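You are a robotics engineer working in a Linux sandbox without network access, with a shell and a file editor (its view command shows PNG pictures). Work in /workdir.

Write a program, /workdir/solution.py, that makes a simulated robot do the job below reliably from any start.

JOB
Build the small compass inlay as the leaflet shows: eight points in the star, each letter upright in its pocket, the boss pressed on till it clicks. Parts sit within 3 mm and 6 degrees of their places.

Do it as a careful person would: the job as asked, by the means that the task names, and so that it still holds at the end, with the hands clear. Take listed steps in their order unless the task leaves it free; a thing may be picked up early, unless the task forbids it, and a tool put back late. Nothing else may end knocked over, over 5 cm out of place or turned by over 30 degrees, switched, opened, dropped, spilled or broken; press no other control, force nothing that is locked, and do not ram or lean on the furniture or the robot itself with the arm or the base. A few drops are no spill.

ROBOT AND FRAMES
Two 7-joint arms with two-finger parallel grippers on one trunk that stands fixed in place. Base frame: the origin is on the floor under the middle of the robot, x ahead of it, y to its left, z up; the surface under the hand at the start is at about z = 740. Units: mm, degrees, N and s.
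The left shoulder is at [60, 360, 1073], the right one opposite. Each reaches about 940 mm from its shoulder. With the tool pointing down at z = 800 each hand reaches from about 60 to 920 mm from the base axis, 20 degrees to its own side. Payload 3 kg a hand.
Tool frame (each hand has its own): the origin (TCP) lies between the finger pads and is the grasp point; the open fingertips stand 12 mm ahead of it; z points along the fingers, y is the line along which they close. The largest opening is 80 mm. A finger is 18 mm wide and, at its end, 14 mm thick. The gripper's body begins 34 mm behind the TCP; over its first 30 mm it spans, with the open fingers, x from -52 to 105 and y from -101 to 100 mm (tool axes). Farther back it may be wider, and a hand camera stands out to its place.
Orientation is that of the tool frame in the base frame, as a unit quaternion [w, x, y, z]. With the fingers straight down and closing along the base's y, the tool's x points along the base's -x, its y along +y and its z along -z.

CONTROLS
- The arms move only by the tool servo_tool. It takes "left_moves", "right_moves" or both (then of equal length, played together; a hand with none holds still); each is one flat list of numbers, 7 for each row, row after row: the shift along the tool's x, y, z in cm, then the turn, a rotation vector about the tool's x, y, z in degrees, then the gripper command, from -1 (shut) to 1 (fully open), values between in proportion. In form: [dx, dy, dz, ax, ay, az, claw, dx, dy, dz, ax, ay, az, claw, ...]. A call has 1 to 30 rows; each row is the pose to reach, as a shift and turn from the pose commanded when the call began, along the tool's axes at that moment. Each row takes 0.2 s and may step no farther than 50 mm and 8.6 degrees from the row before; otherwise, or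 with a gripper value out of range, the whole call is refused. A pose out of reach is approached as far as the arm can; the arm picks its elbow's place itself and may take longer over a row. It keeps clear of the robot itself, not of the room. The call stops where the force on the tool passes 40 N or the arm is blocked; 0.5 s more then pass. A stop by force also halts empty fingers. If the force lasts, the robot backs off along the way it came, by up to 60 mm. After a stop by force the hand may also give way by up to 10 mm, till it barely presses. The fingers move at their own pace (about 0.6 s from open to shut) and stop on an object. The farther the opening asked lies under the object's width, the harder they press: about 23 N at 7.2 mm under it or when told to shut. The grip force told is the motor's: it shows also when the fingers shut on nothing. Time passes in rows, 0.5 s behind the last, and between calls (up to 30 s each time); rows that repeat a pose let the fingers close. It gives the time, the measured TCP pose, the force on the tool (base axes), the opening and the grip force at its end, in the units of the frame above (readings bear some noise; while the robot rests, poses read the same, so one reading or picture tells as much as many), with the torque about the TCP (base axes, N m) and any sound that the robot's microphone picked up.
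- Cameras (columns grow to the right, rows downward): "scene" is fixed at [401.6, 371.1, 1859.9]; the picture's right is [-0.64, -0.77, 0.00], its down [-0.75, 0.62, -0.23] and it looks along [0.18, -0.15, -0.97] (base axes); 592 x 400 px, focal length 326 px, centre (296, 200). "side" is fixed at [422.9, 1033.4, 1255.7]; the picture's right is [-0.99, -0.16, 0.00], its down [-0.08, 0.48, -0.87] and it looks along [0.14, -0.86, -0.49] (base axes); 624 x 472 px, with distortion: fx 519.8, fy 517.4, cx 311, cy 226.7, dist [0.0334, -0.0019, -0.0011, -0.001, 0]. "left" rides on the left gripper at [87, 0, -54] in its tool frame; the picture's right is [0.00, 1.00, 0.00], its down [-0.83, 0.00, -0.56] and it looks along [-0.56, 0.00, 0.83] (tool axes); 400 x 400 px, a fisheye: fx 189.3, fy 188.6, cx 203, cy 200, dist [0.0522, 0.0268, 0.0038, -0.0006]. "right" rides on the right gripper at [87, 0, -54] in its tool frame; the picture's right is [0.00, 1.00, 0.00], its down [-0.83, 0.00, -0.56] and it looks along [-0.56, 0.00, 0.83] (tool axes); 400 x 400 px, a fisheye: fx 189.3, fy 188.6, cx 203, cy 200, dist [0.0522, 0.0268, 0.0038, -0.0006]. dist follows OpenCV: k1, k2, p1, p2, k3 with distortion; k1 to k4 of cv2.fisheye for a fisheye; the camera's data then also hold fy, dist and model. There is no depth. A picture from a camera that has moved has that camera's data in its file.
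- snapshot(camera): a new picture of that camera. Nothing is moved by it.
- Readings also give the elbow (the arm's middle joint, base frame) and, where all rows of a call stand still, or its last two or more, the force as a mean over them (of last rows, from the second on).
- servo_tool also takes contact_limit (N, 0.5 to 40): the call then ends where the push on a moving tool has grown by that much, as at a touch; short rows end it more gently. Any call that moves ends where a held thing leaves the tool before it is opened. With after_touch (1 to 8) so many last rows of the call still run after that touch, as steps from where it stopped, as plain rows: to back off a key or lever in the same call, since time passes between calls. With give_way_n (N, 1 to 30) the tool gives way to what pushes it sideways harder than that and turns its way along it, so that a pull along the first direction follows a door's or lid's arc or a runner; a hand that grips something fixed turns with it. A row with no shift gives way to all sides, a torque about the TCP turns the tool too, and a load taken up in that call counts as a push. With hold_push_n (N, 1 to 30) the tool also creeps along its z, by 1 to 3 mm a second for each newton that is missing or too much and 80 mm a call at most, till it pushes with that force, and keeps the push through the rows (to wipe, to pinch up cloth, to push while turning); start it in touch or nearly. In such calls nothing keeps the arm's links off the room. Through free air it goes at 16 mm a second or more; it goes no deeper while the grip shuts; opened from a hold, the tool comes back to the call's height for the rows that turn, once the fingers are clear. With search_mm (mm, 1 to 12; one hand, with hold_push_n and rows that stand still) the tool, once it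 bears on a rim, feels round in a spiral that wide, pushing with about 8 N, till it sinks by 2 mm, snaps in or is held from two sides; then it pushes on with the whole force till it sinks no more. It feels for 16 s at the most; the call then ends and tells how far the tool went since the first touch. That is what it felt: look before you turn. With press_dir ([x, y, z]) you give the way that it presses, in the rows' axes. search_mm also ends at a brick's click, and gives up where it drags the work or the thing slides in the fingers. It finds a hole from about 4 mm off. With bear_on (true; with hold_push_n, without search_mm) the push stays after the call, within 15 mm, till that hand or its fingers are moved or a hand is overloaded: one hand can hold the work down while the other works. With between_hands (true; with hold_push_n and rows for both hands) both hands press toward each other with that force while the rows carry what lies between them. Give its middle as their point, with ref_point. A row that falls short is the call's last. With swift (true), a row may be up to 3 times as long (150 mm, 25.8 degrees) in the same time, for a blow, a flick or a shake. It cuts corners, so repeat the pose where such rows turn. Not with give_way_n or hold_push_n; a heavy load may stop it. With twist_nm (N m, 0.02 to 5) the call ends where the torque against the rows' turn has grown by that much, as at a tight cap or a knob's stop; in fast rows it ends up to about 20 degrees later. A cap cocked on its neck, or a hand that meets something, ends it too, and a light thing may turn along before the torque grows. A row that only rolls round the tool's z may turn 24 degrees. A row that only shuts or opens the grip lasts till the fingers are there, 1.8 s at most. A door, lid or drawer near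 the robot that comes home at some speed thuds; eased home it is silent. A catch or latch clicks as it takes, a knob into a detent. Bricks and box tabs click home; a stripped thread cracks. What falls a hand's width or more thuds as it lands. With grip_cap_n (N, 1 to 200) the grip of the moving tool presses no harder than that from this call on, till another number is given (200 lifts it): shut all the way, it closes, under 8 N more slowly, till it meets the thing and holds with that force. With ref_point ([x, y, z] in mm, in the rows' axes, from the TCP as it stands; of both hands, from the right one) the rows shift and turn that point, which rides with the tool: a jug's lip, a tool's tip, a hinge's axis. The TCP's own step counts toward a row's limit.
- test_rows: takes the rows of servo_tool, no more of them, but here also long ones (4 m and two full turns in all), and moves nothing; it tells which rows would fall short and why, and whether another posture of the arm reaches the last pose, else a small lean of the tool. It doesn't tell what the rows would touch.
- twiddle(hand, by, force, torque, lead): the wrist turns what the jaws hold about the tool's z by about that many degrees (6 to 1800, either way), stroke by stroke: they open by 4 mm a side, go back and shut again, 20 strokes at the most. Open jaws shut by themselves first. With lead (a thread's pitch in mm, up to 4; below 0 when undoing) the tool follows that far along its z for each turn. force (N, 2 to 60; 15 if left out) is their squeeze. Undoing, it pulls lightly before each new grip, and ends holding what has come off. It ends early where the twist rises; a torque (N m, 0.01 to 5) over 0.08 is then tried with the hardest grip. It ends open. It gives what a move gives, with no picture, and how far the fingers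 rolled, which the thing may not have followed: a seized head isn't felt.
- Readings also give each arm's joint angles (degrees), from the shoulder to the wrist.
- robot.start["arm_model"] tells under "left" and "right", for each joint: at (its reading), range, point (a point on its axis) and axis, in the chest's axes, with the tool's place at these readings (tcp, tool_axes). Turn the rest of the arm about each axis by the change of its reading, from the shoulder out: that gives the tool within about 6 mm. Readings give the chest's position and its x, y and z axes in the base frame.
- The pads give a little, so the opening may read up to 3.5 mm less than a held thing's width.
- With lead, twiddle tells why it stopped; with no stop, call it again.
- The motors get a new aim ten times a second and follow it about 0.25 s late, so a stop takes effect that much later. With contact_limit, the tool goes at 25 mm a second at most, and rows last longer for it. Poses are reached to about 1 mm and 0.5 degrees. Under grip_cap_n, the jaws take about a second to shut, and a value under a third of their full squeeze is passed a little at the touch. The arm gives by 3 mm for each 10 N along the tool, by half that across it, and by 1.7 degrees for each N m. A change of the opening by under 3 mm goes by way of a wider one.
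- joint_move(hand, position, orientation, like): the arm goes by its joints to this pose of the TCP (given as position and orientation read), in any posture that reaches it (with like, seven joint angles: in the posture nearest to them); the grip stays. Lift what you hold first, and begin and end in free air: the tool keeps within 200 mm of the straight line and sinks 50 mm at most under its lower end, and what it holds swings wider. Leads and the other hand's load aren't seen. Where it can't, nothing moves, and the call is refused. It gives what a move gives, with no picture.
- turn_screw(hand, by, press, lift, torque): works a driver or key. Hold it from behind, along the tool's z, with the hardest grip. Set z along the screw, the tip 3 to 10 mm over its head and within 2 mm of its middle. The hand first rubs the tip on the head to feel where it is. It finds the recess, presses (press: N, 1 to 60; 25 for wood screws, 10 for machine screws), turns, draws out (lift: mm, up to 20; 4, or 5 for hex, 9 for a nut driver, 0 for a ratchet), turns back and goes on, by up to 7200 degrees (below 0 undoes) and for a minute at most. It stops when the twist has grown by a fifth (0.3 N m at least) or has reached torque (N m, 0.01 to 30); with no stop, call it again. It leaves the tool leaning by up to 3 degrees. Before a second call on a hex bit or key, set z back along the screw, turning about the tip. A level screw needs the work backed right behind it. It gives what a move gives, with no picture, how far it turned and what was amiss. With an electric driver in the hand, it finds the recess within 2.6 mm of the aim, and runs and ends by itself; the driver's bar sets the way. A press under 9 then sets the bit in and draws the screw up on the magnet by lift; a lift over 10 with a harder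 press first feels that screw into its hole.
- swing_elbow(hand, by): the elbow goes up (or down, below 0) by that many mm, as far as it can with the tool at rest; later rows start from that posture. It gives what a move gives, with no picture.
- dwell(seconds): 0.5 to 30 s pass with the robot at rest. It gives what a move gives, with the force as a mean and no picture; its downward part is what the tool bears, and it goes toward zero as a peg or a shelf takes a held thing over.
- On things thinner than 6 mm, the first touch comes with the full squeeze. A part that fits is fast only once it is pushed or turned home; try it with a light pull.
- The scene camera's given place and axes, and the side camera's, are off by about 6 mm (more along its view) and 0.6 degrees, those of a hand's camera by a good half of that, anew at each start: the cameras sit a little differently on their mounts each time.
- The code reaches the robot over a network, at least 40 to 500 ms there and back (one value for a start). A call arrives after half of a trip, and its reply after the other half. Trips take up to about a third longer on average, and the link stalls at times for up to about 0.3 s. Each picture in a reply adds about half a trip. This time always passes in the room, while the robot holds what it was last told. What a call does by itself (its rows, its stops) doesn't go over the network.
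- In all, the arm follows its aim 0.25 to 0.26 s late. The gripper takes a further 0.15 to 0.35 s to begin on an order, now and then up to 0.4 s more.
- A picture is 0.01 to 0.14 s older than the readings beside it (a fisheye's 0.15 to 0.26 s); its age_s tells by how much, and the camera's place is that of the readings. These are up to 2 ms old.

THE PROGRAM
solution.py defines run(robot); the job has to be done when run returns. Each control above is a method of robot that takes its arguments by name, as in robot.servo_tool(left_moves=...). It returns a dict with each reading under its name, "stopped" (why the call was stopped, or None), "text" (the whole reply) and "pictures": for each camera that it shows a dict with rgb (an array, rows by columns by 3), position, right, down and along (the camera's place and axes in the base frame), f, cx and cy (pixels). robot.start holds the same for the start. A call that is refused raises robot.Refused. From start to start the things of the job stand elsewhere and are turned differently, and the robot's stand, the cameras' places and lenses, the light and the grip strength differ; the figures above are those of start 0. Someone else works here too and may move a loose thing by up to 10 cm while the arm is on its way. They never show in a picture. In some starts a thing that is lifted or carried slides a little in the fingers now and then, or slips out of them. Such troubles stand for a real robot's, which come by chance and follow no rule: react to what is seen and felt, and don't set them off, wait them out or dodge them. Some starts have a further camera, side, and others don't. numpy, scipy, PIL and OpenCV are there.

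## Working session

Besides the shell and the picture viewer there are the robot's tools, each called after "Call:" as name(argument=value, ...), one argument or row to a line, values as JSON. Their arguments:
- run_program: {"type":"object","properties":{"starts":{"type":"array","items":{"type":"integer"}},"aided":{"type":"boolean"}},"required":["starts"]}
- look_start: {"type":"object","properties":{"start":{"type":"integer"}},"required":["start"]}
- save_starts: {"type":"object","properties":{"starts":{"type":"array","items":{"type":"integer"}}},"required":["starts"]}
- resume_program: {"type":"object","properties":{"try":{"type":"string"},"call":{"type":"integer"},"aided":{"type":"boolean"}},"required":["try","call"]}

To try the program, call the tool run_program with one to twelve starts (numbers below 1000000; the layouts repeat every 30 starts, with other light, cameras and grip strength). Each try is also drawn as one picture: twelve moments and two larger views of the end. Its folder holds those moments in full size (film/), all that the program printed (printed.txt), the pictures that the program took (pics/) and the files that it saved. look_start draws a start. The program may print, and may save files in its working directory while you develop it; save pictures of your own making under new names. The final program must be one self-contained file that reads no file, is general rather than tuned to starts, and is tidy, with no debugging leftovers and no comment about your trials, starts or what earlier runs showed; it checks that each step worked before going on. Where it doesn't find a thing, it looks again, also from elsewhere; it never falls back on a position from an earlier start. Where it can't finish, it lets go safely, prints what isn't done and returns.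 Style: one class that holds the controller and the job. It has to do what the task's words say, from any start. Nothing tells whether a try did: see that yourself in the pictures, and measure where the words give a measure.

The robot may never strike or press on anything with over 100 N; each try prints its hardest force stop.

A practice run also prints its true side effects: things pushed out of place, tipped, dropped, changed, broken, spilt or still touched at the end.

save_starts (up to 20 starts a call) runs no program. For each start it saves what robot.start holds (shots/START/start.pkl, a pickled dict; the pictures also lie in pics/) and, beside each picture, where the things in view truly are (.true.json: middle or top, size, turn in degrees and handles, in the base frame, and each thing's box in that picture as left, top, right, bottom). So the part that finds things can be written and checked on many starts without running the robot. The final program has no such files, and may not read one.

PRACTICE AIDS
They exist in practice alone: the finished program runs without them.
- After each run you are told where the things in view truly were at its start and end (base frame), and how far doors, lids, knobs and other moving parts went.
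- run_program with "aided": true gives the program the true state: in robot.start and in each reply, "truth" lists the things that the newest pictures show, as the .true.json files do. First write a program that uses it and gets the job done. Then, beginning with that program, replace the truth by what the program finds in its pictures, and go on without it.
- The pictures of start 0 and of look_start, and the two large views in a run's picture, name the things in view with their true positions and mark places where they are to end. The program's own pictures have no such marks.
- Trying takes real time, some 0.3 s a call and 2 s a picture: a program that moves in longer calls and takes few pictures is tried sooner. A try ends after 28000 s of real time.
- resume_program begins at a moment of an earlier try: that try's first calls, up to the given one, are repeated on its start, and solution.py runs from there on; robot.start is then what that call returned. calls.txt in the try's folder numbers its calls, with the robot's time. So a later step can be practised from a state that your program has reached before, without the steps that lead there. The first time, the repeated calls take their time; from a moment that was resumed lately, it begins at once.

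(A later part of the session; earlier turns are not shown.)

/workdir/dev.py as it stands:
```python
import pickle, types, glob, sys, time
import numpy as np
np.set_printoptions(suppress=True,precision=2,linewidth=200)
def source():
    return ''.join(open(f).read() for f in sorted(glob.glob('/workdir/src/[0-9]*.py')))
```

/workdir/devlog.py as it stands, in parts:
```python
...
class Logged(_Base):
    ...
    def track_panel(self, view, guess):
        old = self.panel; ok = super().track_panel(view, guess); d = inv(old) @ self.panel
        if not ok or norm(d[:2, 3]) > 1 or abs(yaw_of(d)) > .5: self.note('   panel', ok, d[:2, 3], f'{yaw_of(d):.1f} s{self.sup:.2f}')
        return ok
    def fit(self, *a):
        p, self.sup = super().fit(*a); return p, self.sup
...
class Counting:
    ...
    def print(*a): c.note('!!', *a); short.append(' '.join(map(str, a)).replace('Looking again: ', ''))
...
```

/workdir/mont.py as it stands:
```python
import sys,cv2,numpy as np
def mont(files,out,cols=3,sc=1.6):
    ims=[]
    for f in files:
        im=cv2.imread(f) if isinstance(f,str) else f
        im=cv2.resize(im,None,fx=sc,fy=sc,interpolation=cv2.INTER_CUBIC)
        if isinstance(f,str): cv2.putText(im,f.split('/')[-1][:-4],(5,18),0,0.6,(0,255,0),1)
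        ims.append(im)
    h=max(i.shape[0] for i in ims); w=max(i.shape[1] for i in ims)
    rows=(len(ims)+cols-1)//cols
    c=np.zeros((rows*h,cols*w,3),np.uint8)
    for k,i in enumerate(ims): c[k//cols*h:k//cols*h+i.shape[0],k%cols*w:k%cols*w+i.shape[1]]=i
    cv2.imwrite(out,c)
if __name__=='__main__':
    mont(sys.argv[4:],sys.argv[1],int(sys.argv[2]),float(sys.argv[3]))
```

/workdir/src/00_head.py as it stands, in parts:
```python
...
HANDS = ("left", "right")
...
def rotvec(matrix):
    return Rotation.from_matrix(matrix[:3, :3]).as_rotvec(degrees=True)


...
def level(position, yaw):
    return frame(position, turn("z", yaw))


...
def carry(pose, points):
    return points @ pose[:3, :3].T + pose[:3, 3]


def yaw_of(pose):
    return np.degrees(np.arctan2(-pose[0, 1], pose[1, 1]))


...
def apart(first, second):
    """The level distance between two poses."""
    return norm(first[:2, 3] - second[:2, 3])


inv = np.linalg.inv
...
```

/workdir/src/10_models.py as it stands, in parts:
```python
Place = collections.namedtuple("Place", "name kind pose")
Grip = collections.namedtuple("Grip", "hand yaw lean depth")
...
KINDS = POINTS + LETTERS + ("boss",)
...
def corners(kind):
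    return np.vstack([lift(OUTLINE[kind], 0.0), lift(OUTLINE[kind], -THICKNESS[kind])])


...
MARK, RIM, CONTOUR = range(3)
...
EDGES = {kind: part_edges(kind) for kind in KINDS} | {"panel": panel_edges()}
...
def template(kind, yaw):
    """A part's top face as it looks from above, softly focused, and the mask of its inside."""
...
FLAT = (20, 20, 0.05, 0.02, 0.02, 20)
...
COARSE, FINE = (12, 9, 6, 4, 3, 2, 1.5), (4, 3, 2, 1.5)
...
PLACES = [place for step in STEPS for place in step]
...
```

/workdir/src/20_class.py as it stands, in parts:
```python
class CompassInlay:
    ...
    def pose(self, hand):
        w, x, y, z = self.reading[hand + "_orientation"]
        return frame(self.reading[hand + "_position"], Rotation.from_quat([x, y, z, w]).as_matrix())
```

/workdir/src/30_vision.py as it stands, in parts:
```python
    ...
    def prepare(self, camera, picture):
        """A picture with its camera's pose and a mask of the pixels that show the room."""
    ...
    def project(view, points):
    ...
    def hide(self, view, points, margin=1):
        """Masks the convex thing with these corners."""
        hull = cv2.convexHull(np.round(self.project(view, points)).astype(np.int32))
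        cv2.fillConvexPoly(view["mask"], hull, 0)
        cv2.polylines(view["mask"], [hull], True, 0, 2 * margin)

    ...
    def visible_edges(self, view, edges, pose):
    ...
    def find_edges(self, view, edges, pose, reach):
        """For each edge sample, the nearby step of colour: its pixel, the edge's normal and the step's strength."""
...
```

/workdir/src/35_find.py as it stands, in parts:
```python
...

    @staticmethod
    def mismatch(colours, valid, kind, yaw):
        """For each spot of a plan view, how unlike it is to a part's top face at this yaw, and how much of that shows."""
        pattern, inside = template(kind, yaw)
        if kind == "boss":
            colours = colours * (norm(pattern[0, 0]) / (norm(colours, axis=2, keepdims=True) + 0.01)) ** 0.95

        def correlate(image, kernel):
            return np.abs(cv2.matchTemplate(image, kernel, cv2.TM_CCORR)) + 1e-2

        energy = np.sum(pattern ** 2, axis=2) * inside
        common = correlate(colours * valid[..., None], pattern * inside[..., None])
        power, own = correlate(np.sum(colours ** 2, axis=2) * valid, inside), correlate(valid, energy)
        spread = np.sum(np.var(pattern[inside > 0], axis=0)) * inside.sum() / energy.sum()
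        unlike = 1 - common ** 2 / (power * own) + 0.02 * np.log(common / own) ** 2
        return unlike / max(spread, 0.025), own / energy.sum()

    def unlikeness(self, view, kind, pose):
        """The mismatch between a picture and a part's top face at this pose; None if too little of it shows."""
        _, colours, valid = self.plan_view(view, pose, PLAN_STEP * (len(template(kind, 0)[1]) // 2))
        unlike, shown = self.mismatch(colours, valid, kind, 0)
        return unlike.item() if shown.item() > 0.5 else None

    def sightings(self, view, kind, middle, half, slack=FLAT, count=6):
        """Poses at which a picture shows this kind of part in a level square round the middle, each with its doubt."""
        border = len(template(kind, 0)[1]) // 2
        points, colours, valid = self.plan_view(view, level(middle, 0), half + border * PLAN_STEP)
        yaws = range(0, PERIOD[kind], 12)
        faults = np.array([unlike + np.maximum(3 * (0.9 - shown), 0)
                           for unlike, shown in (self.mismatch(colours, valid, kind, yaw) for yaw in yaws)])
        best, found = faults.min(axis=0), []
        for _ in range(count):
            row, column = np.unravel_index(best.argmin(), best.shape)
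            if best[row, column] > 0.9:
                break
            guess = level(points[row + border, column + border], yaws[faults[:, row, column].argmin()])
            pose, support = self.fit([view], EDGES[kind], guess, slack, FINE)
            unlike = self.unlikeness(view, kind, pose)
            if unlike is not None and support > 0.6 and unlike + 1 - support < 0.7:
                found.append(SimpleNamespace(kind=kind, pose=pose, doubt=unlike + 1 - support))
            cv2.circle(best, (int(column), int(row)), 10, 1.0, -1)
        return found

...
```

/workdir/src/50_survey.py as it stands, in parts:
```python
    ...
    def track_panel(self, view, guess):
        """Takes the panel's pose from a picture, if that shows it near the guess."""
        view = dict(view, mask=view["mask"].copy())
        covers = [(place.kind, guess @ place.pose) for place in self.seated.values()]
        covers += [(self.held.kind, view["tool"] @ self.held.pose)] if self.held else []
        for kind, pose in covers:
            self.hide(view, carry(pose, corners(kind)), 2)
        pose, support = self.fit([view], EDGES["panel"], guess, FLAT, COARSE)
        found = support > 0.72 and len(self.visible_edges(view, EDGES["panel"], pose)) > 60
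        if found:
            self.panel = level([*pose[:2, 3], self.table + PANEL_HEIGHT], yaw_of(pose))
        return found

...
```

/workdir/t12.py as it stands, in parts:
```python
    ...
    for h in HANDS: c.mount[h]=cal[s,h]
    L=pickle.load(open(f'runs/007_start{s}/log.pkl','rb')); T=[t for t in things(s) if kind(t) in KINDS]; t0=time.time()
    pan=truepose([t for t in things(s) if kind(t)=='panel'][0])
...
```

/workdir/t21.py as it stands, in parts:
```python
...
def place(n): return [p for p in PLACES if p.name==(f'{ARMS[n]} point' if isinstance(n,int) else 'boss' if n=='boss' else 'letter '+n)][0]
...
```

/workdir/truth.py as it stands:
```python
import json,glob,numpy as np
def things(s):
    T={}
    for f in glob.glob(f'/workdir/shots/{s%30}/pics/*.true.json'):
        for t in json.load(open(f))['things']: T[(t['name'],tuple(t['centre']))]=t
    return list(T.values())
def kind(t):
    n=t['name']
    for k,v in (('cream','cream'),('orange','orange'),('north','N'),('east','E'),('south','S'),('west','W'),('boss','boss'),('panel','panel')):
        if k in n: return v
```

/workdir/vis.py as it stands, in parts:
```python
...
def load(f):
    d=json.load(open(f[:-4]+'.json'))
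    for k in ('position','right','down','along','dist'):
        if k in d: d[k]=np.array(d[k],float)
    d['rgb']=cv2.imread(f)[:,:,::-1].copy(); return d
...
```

```bash
cd /workdir && cat > ov.py <<'EOF'
from dev import *
exec(source())
from mont import mont
L=pickle.load(open(sys.argv[1]+'/log.pkl','rb'))
ims=[]
for i in map(int,sys.argv[2:]):
    im=L[i][2]['rgb'][20:340,20:380,::-1].copy(); cv2.putText(im,f'{i} {L[i][0]}',(3,12),0,.45,(0,255,0),1); ims.append(im)
if ims: mont(ims,'v/a.png',4 if len(ims)>6 else 3,1.0)
EOF
python ov.py runs/012_start1 19 22 23; grep -n "stock" runs/012_start1/notes.txt | sed -n 2,5p | sed 's/.*stock//' | tr ' ' '\n' | grep -A1 "^c(" | tr '\n' ' '; sed -n '/^\[518/,/^\[524/p' runs/012_start3/notes.txt | cut -c1-150 | head -5; cp v/a.png v/b.png;  python ov.py runs/012_start3 131 154 155
```

```text
c(885,344 0.08) c(647,-350 0.09) -- c(906,-350 0.10) -- c(758,311 0.08) -- c(885,344 0.08) c(647,-350 0.09) -- c(906,-350 0.10) -- c(758,311 0.08) -- c(885,344 0.08) c(647,-350 0.09) -- c(906,-350 0.10) -- c(885,344 0.08) c(647,-350 0.09) -- c(906,-350 0.10) [518 1005s p131]     mv {'contact_limit': 3.0} miss [-0.3 -0.   8.5] F [0.0, 1.0, 0.5] w 0.0 the force on the tool changed by as much as was asked; th
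[519 1007s p131]     mv {'hold_push_n': 4} miss [-1.3 -0.1 -0.2] F [-1.6, -0.9, 5.3] w 0.0  
[520 1013s p131]     mv {'hold_push_n': 4} miss [  1.2   0.6 -18.3] F [2.4, 0.8, 3.9] w 0.0  
[524 1021s p132] stock b(925,-231 0.39) lacking []
```

View /workdir/v/b.png

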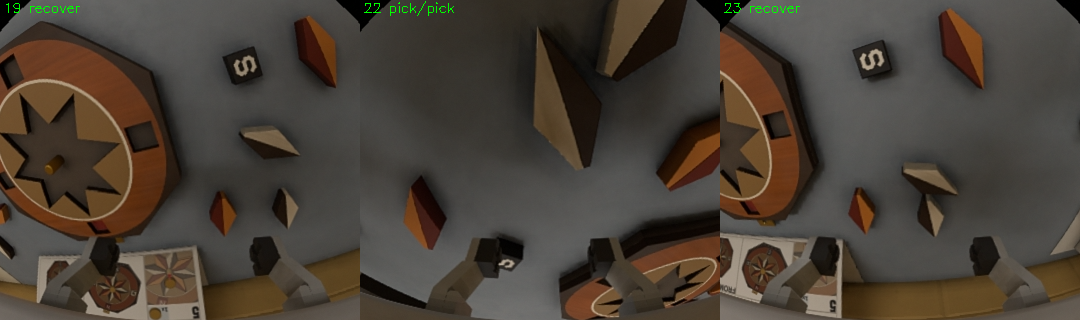

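View /workdir/v/a.png

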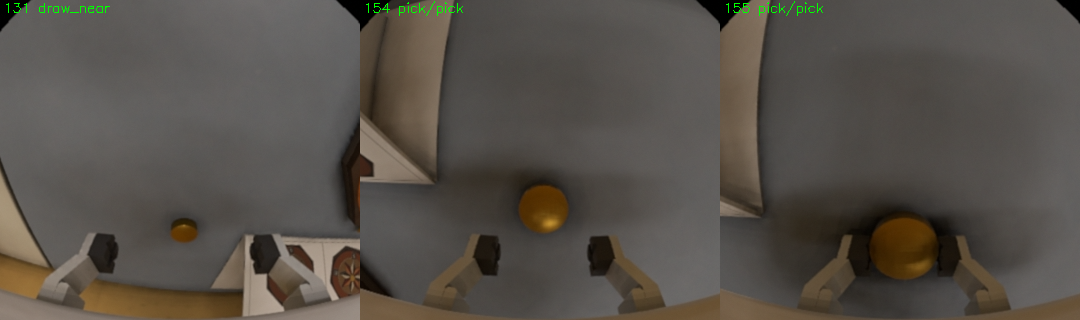

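```bash
cd /workdir && cat > rp.py <<'EOF'
from dev import *
exec(source())
from truth import kind
import copy
class Replay:
    def __init__(self,run):
        self.L=pickle.load(open(f'runs/{run}/log.pkl','rb')); s=int(run.split('start')[1])%30
        self.c=CompassInlay(types.SimpleNamespace(start=pickle.load(open(f'shots/{s}/start.pkl','rb'))))
    def at(self,i):
        st=copy.deepcopy(self.L[i][5]); st['seated']={k:Place(*v) for k,v in st['seated'].items()}
        if st['held']: st['held'].grip=Grip(*st['held'].grip)
        self.c.__dict__.update(st); return self.c
    def view(self,i):
        self.c.reading=self.L[i][3]; return self.c.prepare(self.L[i][1],self.L[i][2])
    def tags(self,t): return [i for i,l in enumerate(self.L) if l[0].endswith(t)]
def overlay(c,v,edges,P,size=100,sc=3,reach=1.5):
    sh=c.visible_edges(v,edges,P); px,n,stg=c.find_edges(v,sh,P,reach); pr=c.project(v,carry(P,sh['point']))
    m=np.round((pr.min(0)+pr.max(0))/2-size/2).astype(int).clip(0,400-size)
    im=cv2.resize(np.clip(v['rgb'][m[1]:m[1]+size,m[0]:m[0]+size,::-1]*110*(0.6+.4*v['mask'][m[1]:m[1]+size,m[0]:m[0]+size,None]),0,255).astype(np.uint8),None,fx=sc,fy=sc,interpolation=cv2.INTER_CUBIC)
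    for p,q,s in zip(pr,px,stg):
        a=np.round((p-m+.5)*sc-.5).astype(int); b=np.round((q-m+.5)*sc-.5).astype(int)
        cv2.line(im,tuple(map(int,a)),tuple(map(int,b)),(0,255,0) if s>.1 else (0,255,255) if s>.03 else (255,0,255),1); im[a[1]%len(im),a[0]%len(im)]=255
    return im
EOF
cat > t22.py <<'EOF'
from rp import *
from mont import mont
r=Replay('012_start1'); c=r.at(23); v=r.view(23)
for n in (6,12): print([(p.pose[:2,3].round(),round(p.doubt,2)) for p in c.sightings(v,'cream',np.r_[v['tool'][:2,3],760],300,FLAT,n)])
ims=[]
for run,i,name in (('012_start1',82,'north-west point'),('012_start3',96,'north-west point'),('012_start4',69,'south-east point')):
    r=Replay(run); c=r.at(i); V=[r.view(i-1),r.view(i)]; [c.track_panel(v,c.panel) for v in V]
    p=[p for p in PLACES if p.name==name][0]; E=EDGES[p.kind]; E=E[E['sort']!=CONTOUR]
    P,sup=c.fit(V,E,c.panel@p.pose,(20,20,20,.05,.05,20),FINE); d=inv(c.panel@p.pose)@P; print(d[:3,3],rotvec(d),sup,[c.unlikeness(v,p.kind,P) for v in V])
    ims+=[overlay(c,v,E,P,110,3) for v in V]
mont(ims,'v/a.png',3,1.0)
EOF
python t22.py
```

```text
[(array([885., 345.]), 0.16), (array([1015.,   34.]), 0.53)]
[(array([885., 345.]), 0.16), (array([1015.,   34.]), 0.53)]
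[-0.55  0.84 -0.54] [-0.   -0.   -0.46] 0.9194498184452377 [0.537764310836792, 0.49388250708580017]
[-0.22  0.43 -0.35] [0.   0.   0.23] 0.8185564655018603 [0.16148264706134796, 0.09478864073753357]
[ 0.03  1.3  -0.82] [-0.   -0.    0.11] 0.8928571428571429 [0.07680270075798035, 0.13605903089046478]
```

View /workdir/v/a.png

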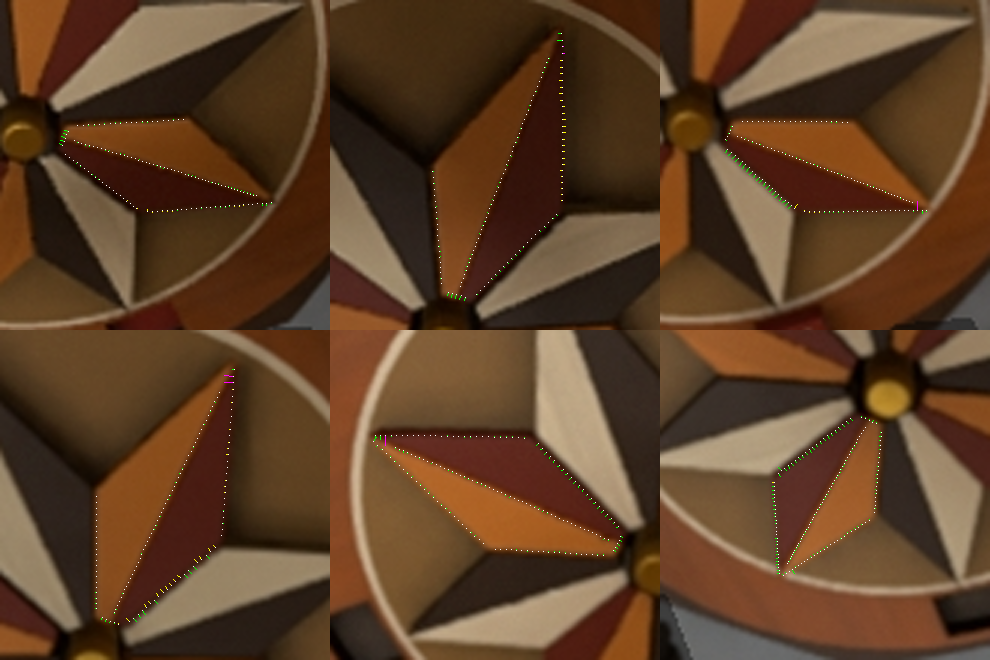

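```bash
cd /workdir && cat > t23.py <<'EOF'
from rp import *
for run in ('012_start1','012_start4'):
  r=Replay(run)
  for h in HANDS:
    out=[]
    for i,l in enumerate(r.L):
        if l[1]!=h: continue
        r.at(i); v=r.view(i); ref=np.median((l[2]['rgb']/(v['rgb']+1e-9))[100:300,100:300].reshape(-1,3),0); out.append((l[0].split('/')[-1][:4],ref[1],ref[0]/ref[1],ref[2]/ref[1]))
    print(run,h,' '.join(f'{t}:{g:.0f},{a:.2f},{b:.2f}' for t,g,a,b in out[:26]))
r=Replay('012_start1'); c=r.at(23); v=r.view(23); P=r.at(45).loose; P=[p for p in r.L[45][5]['loose']]; 
c=r.at(23); g=level([814.4,341.2,760.1],0)
best=min((c.unlikeness(v,'cream',g@level([0,0,0],y)),y) for y in range(0,360,4)); print(best)
P,s=c.fit([v],EDGES['cream'],g@level([0,0,0],best[1]),FLAT,FINE); print(P[:3,3],s,c.unlikeness(v,'cream',P))
cv2.imwrite('v/a.png',overlay(c,v,EDGES['cream'],P,100,4))
EOF
python t23.py
```

```text
012_start1 left scan:96,1.00,0.99 cali:102,1.00,0.98 cali:77,1.01,0.97 cali:106,1.00,0.99 cali:90,1.00,0.99 surv:111,1.00,0.99 surv:98,1.00,0.98 surv:91,1.00,0.99 pick:82,1.00,0.98 pick:76,1.01,0.96 reco:89,1.00,0.98 insp:92,1.00,0.98 insp:112,0.99,0.98 pick:90,1.00,0.98 reco:92,1.01,0.99 insp:105,1.00,0.98 insp:100,1.00,0.99 pick:85,1.01,0.98 pick:79,1.01,0.97 inse:101,0.99,0.98 inse:79,1.01,0.97 insp:82,1.01,0.96 insp:105,1.00,0.99 surv:102,1.00,0.98 surv:92,1.00,0.98 surv:86,1.00,0.99
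012_start1 right scan:103,1.05,0.93 cali:101,1.05,0.94 cali:95,1.05,0.94 cali:111,1.05,0.94 cali:101,1.05,0.94 surv:106,1.05,0.93 surv:104,1.06,0.94 surv:103,1.05,0.93 pick:97,1.05,0.94 pick:86,1.06,0.94 inse:99,1.07,0.92 inse:73,1.25,0.71 insp:104,1.05,0.94 insp:102,1.05,0.93 draw:92,1.05,0.93 surv:110,1.05,0.95 surv:108,1.06,0.94 surv:95,1.05,0.94 pick:89,1.06,0.93 pick:93,1.05,0.94 inse:81,1.06,0.94 inse:88,1.18,0.74 insp:98,1.05,0.95 insp:107,1.06,0.93 pick:87,1.06,0.94 pick:84,1.05,0.94
012_start4 left scan:110,1.01,0.95 cali:101,1.02,0.95 cali:97,1.04,0.95 cali:107,1.03,0.95 cali:102,1.03,0.95 surv:111,1.02,0.95 surv:98,1.02,0.95 surv:92,1.02,0.95 pick:110,1.02,0.95 pick:101,1.02,0.95 inse:99,1.03,0.95 inse:105,1.10,0.80 insp:109,1.02,0.94 insp:113,1.03,0.95 pick:110,1.02,0.95 pick:101,1.02,0.95 inse:103,1.04,0.95 inse:70,1.10,0.89 insp:83,1.04,0.93 insp:108,1.03,0.95 insp:102,1.02,0.95 insp:104,1.02,0.94 pick:103,1.03,0.95 pick:92,1.03,0.95 inse:100,1.03,0.94 inse:81,1.22,0.77
012_start4 right scan:101,0.98,0.97 cali:96,0.99,0.99 cali:105,0.98,0.98 cali:102,0.99,0.98 cali:101,0.99,0.98 surv:101,0.99,0.98 surv:97,0.99,0.98 surv:89,0.99,0.98 pick:86,0.99,0.98 pick:89,0.99,0.98 inse:74,0.99,0.97 inse:81,1.07,0.85 pick:92,0.99,0.98 pick:92,0.98,0.98 draw:96,0.99,0.98 pick:87,0.99,0.98 pick:88,0.99,0.99 pick:103,0.99,0.97 pick:98,0.99,0.97 inse:78,0.99,0.97 inse:82,0.99,0.96
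(0.10988327115774155, 332)
[813.97 340.94 760.1 ] 0.8317245370367679 0.08905210345983505
```

```bash
cd /workdir && cat > t24.py <<'EOF'
from rp import *
r=Replay('012_start1'); c=r.at(23); v=r.view(23)
f=c.fit
def fit(views,E,g,*a):
    P,s=f(views,E,g,*a); print(g[:2,3],round(yaw_of(g)),'u0 %.2f'%(c.unlikeness(v,'cream',g) or 9),'->',P[:2,3],round(yaw_of(P)),round(s,2),c.unlikeness(v,'cream',P)); return P,s
c.fit=fit
c.sightings(v,'cream',np.r_[v['tool'][:2,3],760],300,FLAT,8)
EOF
python t24.py
```

```text
[1005.03   17.14] -108 u0 0.04 -> [1002.66   18.  ] -106 0.57 0.029473833739757538
[1021.03   33.14] 48 u0 0.07 -> [1014.82   35.3 ] 48 0.53 0.15734758973121643
[885.03 345.14] -84 u0 0.12 -> [884.88 344.72] -80 0.92 0.0831175446510315
[589.03 359.14] 180 u0 0.11 -> [586.9  357.85] 178 0.33 0.09998982399702072
[1001.03   47.14] 60 u0 0.13 -> [1015.11   33.52] 57 0.65 0.18584349751472473
[581.03 269.14] 168 u0 0.12 -> [578.2  268.52] 169 0.34 0.10093741118907928
[589.03 337.14] 180 u0 0.14 -> [587.5  337.05] 178 0.29 0.10299818962812424
[957.03  85.14] 48 u0 0.15 -> [953.3   93.37] 41 0.45 0.12422873824834824
```

```bash
cd /workdir && python - <<'EOF'
def sub(f,a,b):
    s=open(f).read(); assert a in s,(f,a); open(f,'w').write(s.replace(a,b))
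f='src/35_find.py'
sub(f,'''        pattern, inside = template(kind, yaw)
        if kind == "boss":''','''        pattern, inside = template(kind, yaw)
        bare = valid * (colours[..., 0] < 1.08 * colours[..., 2]) * (colours[..., 1] > 0.55)
        if kind == "boss":''')
sub(f,'''        return unlike / max(spread, 0.025), own / energy.sum()''','''        return unlike / max(spread, 0.04) + correlate(bare, inside) / inside.sum(), own / energy.sum()''')
sub(f,'slack=FLAT, count=6','slack=FLAT, count=10')
v='src/30_vision.py'
sub(v,'''    @staticmethod
    def sample(''','''    def without(self, view, solids):
        """A copy of the view in which convex things, given by their corners, are masked."""
        view = dict(view, mask=view["mask"].copy())
        for points in solids:
            self.hide(view, points, 2)
        return view

    @staticmethod
    def sample(''')
sub('src/50_survey.py','''        view = dict(view, mask=view["mask"].copy())
        covers = [(place.kind, guess @ place.pose) for place in self.seated.values()]
        covers += [(self.held.kind, view["tool"] @ self.held.pose)] if self.held else []
        for kind, pose in covers:
            self.hide(view, carry(pose, corners(kind)), 2)
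''','''        covers = [(place.kind, guess @ place.pose) for place in self.seated.values()]
        covers += [(self.held.kind, view["tool"] @ self.held.pose)] if self.held else []
        view = self.without(view, [carry(pose, corners(kind)) for kind, pose in covers])
''')
EOF
python t24.py; python t12.py 0 1 3 7 11 19 23 26
```

```text
[1005.03   17.14] -108 u0 0.04 -> [1002.66   18.  ] -106 0.57 0.02949703484773636
[1021.03   33.14] 48 u0 0.07 -> [1014.82   35.3 ] 48 0.53 0.15737079083919525
[885.03 345.14] -84 u0 0.12 -> [884.88 344.72] -80 0.92 0.08314074575901031
[1001.03   47.14] 60 u0 0.13 -> [1015.11   33.52] 57 0.65 0.18586669862270355
[957.03  85.14] 48 u0 0.15 -> [953.3   93.37] 41 0.45 0.12425193935632706
[811.03 337.14] -24 u0 0.21 -> [814.03 340.95] -31 0.83 0.08850310742855072
[983.03  57.14] 60 u0 0.19 -> [994.2   46.96] 58 0.74 0.21171073615550995
[985.03  23.14] -108 u0 0.23 -> [989.04  21.44] -100 0.62 0.19599883258342743
cream 32 true best: median [0.1  0.03] worst [0.2  0.02]
    false 23 1 [  0.25   0.03 200.29] cream [946. 106.]
    false 1 15 [  0.32   0.02 362.53] cream [1105.  -46.]
    false 23 15 [  0.33   0.02 293.54] W [1065.  -97.]
orange 32 true best: median [0.1  0.07] worst [0.24 0.1 ]
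N 8 true best: median [0.05 0.05] worst [0.08 0.08]
E 8 true best: median [0.18 0.11] worst [0.3  0.27]
S 8 true best: median [0.11 0.05] worst [0.23 0.09]
    false 1 0 [0.46 0.32 1.1 ] E [518. 482.]
    false 26 1 [0.55 0.35 1.02] E [594. 305.]
    false 11 2 [0.56 0.36 2.22] E [802. 332.]
W 8 true best: median [0.15 0.11] worst [0.35 0.28]
boss 8 true best: median [0.26 0.24] worst [0.39 0.2 ]
    false 0 13 [ 0.6   0.34 13.02] orange [ 597. -334.]
```

```bash
cd /workdir && cat > t25.py <<'EOF'
from rp import *
UPR=(20,20,20,.05,.05,20); R=[]
for run in sys.argv[1:]:
    r=Replay(run); I=r.tags('inspect')
    for i in I[1::2]:
        c=r.at(i); V=[r.view(i-1),r.view(i)]
        if not all([c.track_panel(v,c.panel) for v in V]): print('no panel',run,i); continue
        high=V[0]['tool'][2,3]>870; ever=set().union(*[r.L[j][5]['seated'] for j in range(i+1)])
        for p in PLACES:
            if not high and apart(V[0]['tool'],c.panel@p.pose)>30: continue
            E=EDGES[p.kind]; E=E[E['sort']!=CONTOUR]
            P,sup=c.fit(V,E,c.panel@p.pose,UPR,COARSE[2:]); d=inv(c.panel@p.pose)@P
            u=min([u for u in (c.unlikeness(v,p.kind,P) for v in V) if u is not None],default=9)
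            R.append((p.kind,p.name in ever,sup,u,*d[:3,3],yaw_of(d),run,i))
for k in KINDS:
    A=np.array([r[2:8] for r in R if r[0]==k and r[1]]); B=np.array([r[2:8] for r in R if r[0]==k and not r[1]])
    print(k,len(A),'sup min %.2f u max %.2f'%(A[:,0].min(),A[:,1].max()),'mean',A[:,2:].mean(0),'min',A[:,2:].min(0),'max',A[:,2:].max(0))
    if len(B): print('    empty',len(B),'sup max %.2f u min %.2f doubt min %.2f'%(B[:,0].max(),B[:,1].min(),(B[:,1]+1-B[:,0]).min()),'z',B[:,4].min().round(),B[:,4].max().round())
EOF
python t25.py 012_start1 012_start3 012_start4 012_start7
```

```text
cream 107 sup min 0.81 u max 0.17 mean [-0.03 -0.5  -0.35  0.14] min [-1.36 -3.35 -1.66 -0.66] max [1.37 1.88 0.63 1.07]
    empty 8 sup max 0.46 u min 1.00 doubt min 1.60 z -10.0 -9.0
orange 93 sup min 0.77 u max 0.53 mean [-0.01 -0.17 -0.18  0.15] min [-1.18 -3.73 -1.39 -0.9 ] max [1.4  1.99 1.7  1.36]
    empty 28 sup max 0.55 u min 2.40 doubt min 3.08 z -10.0 15.0
N 11 sup min 0.83 u max 0.17 mean [-0.23 -0.12 -0.9   0.04] min [-0.66 -0.78 -1.17 -0.68] max [ 0.03  0.5  -0.47  0.52]
    empty 14 sup max 0.33 u min 3.17 doubt min 3.86 z -11.0 -1.0
E 14 sup min 0.91 u max 0.24 mean [ 0.2  -0.11 -0.61  0.2 ] min [-0.54 -0.63 -1.05 -0.08] max [0.94 0.37 0.04 0.47]
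    empty 14 sup max 0.38 u min 2.23 doubt min 2.86 z -10.0 -8.0
S 15 sup min 0.82 u max 0.10 mean [-0.28  0.28 -0.14  0.31] min [-1.15 -0.36 -0.81 -0.03] max [0.58 0.97 0.6  1.16]
    empty 14 sup max 0.36 u min 1.71 doubt min 2.38 z 9.0 11.0
W 15 sup min 0.96 u max 0.35 mean [ 0.09 -0.41 -0.71  0.08] min [-0.81 -0.99 -1.1  -0.21] max [ 0.54  0.3  -0.43  0.35]
    empty 14 sup max 0.42 u min 3.96 doubt min 4.58 z -10.0 -6.0
boss 4 sup min 0.92 u max 0.18 mean [-0.05  0.22 -0.07 -0.5 ] min [-0.61  0.11 -0.12 -1.53] max [ 0.19  0.41 -0.04  0.04]
    empty 21 sup max 0.57 u min 1.02 doubt min 1.45 z -6.0 2.0
```

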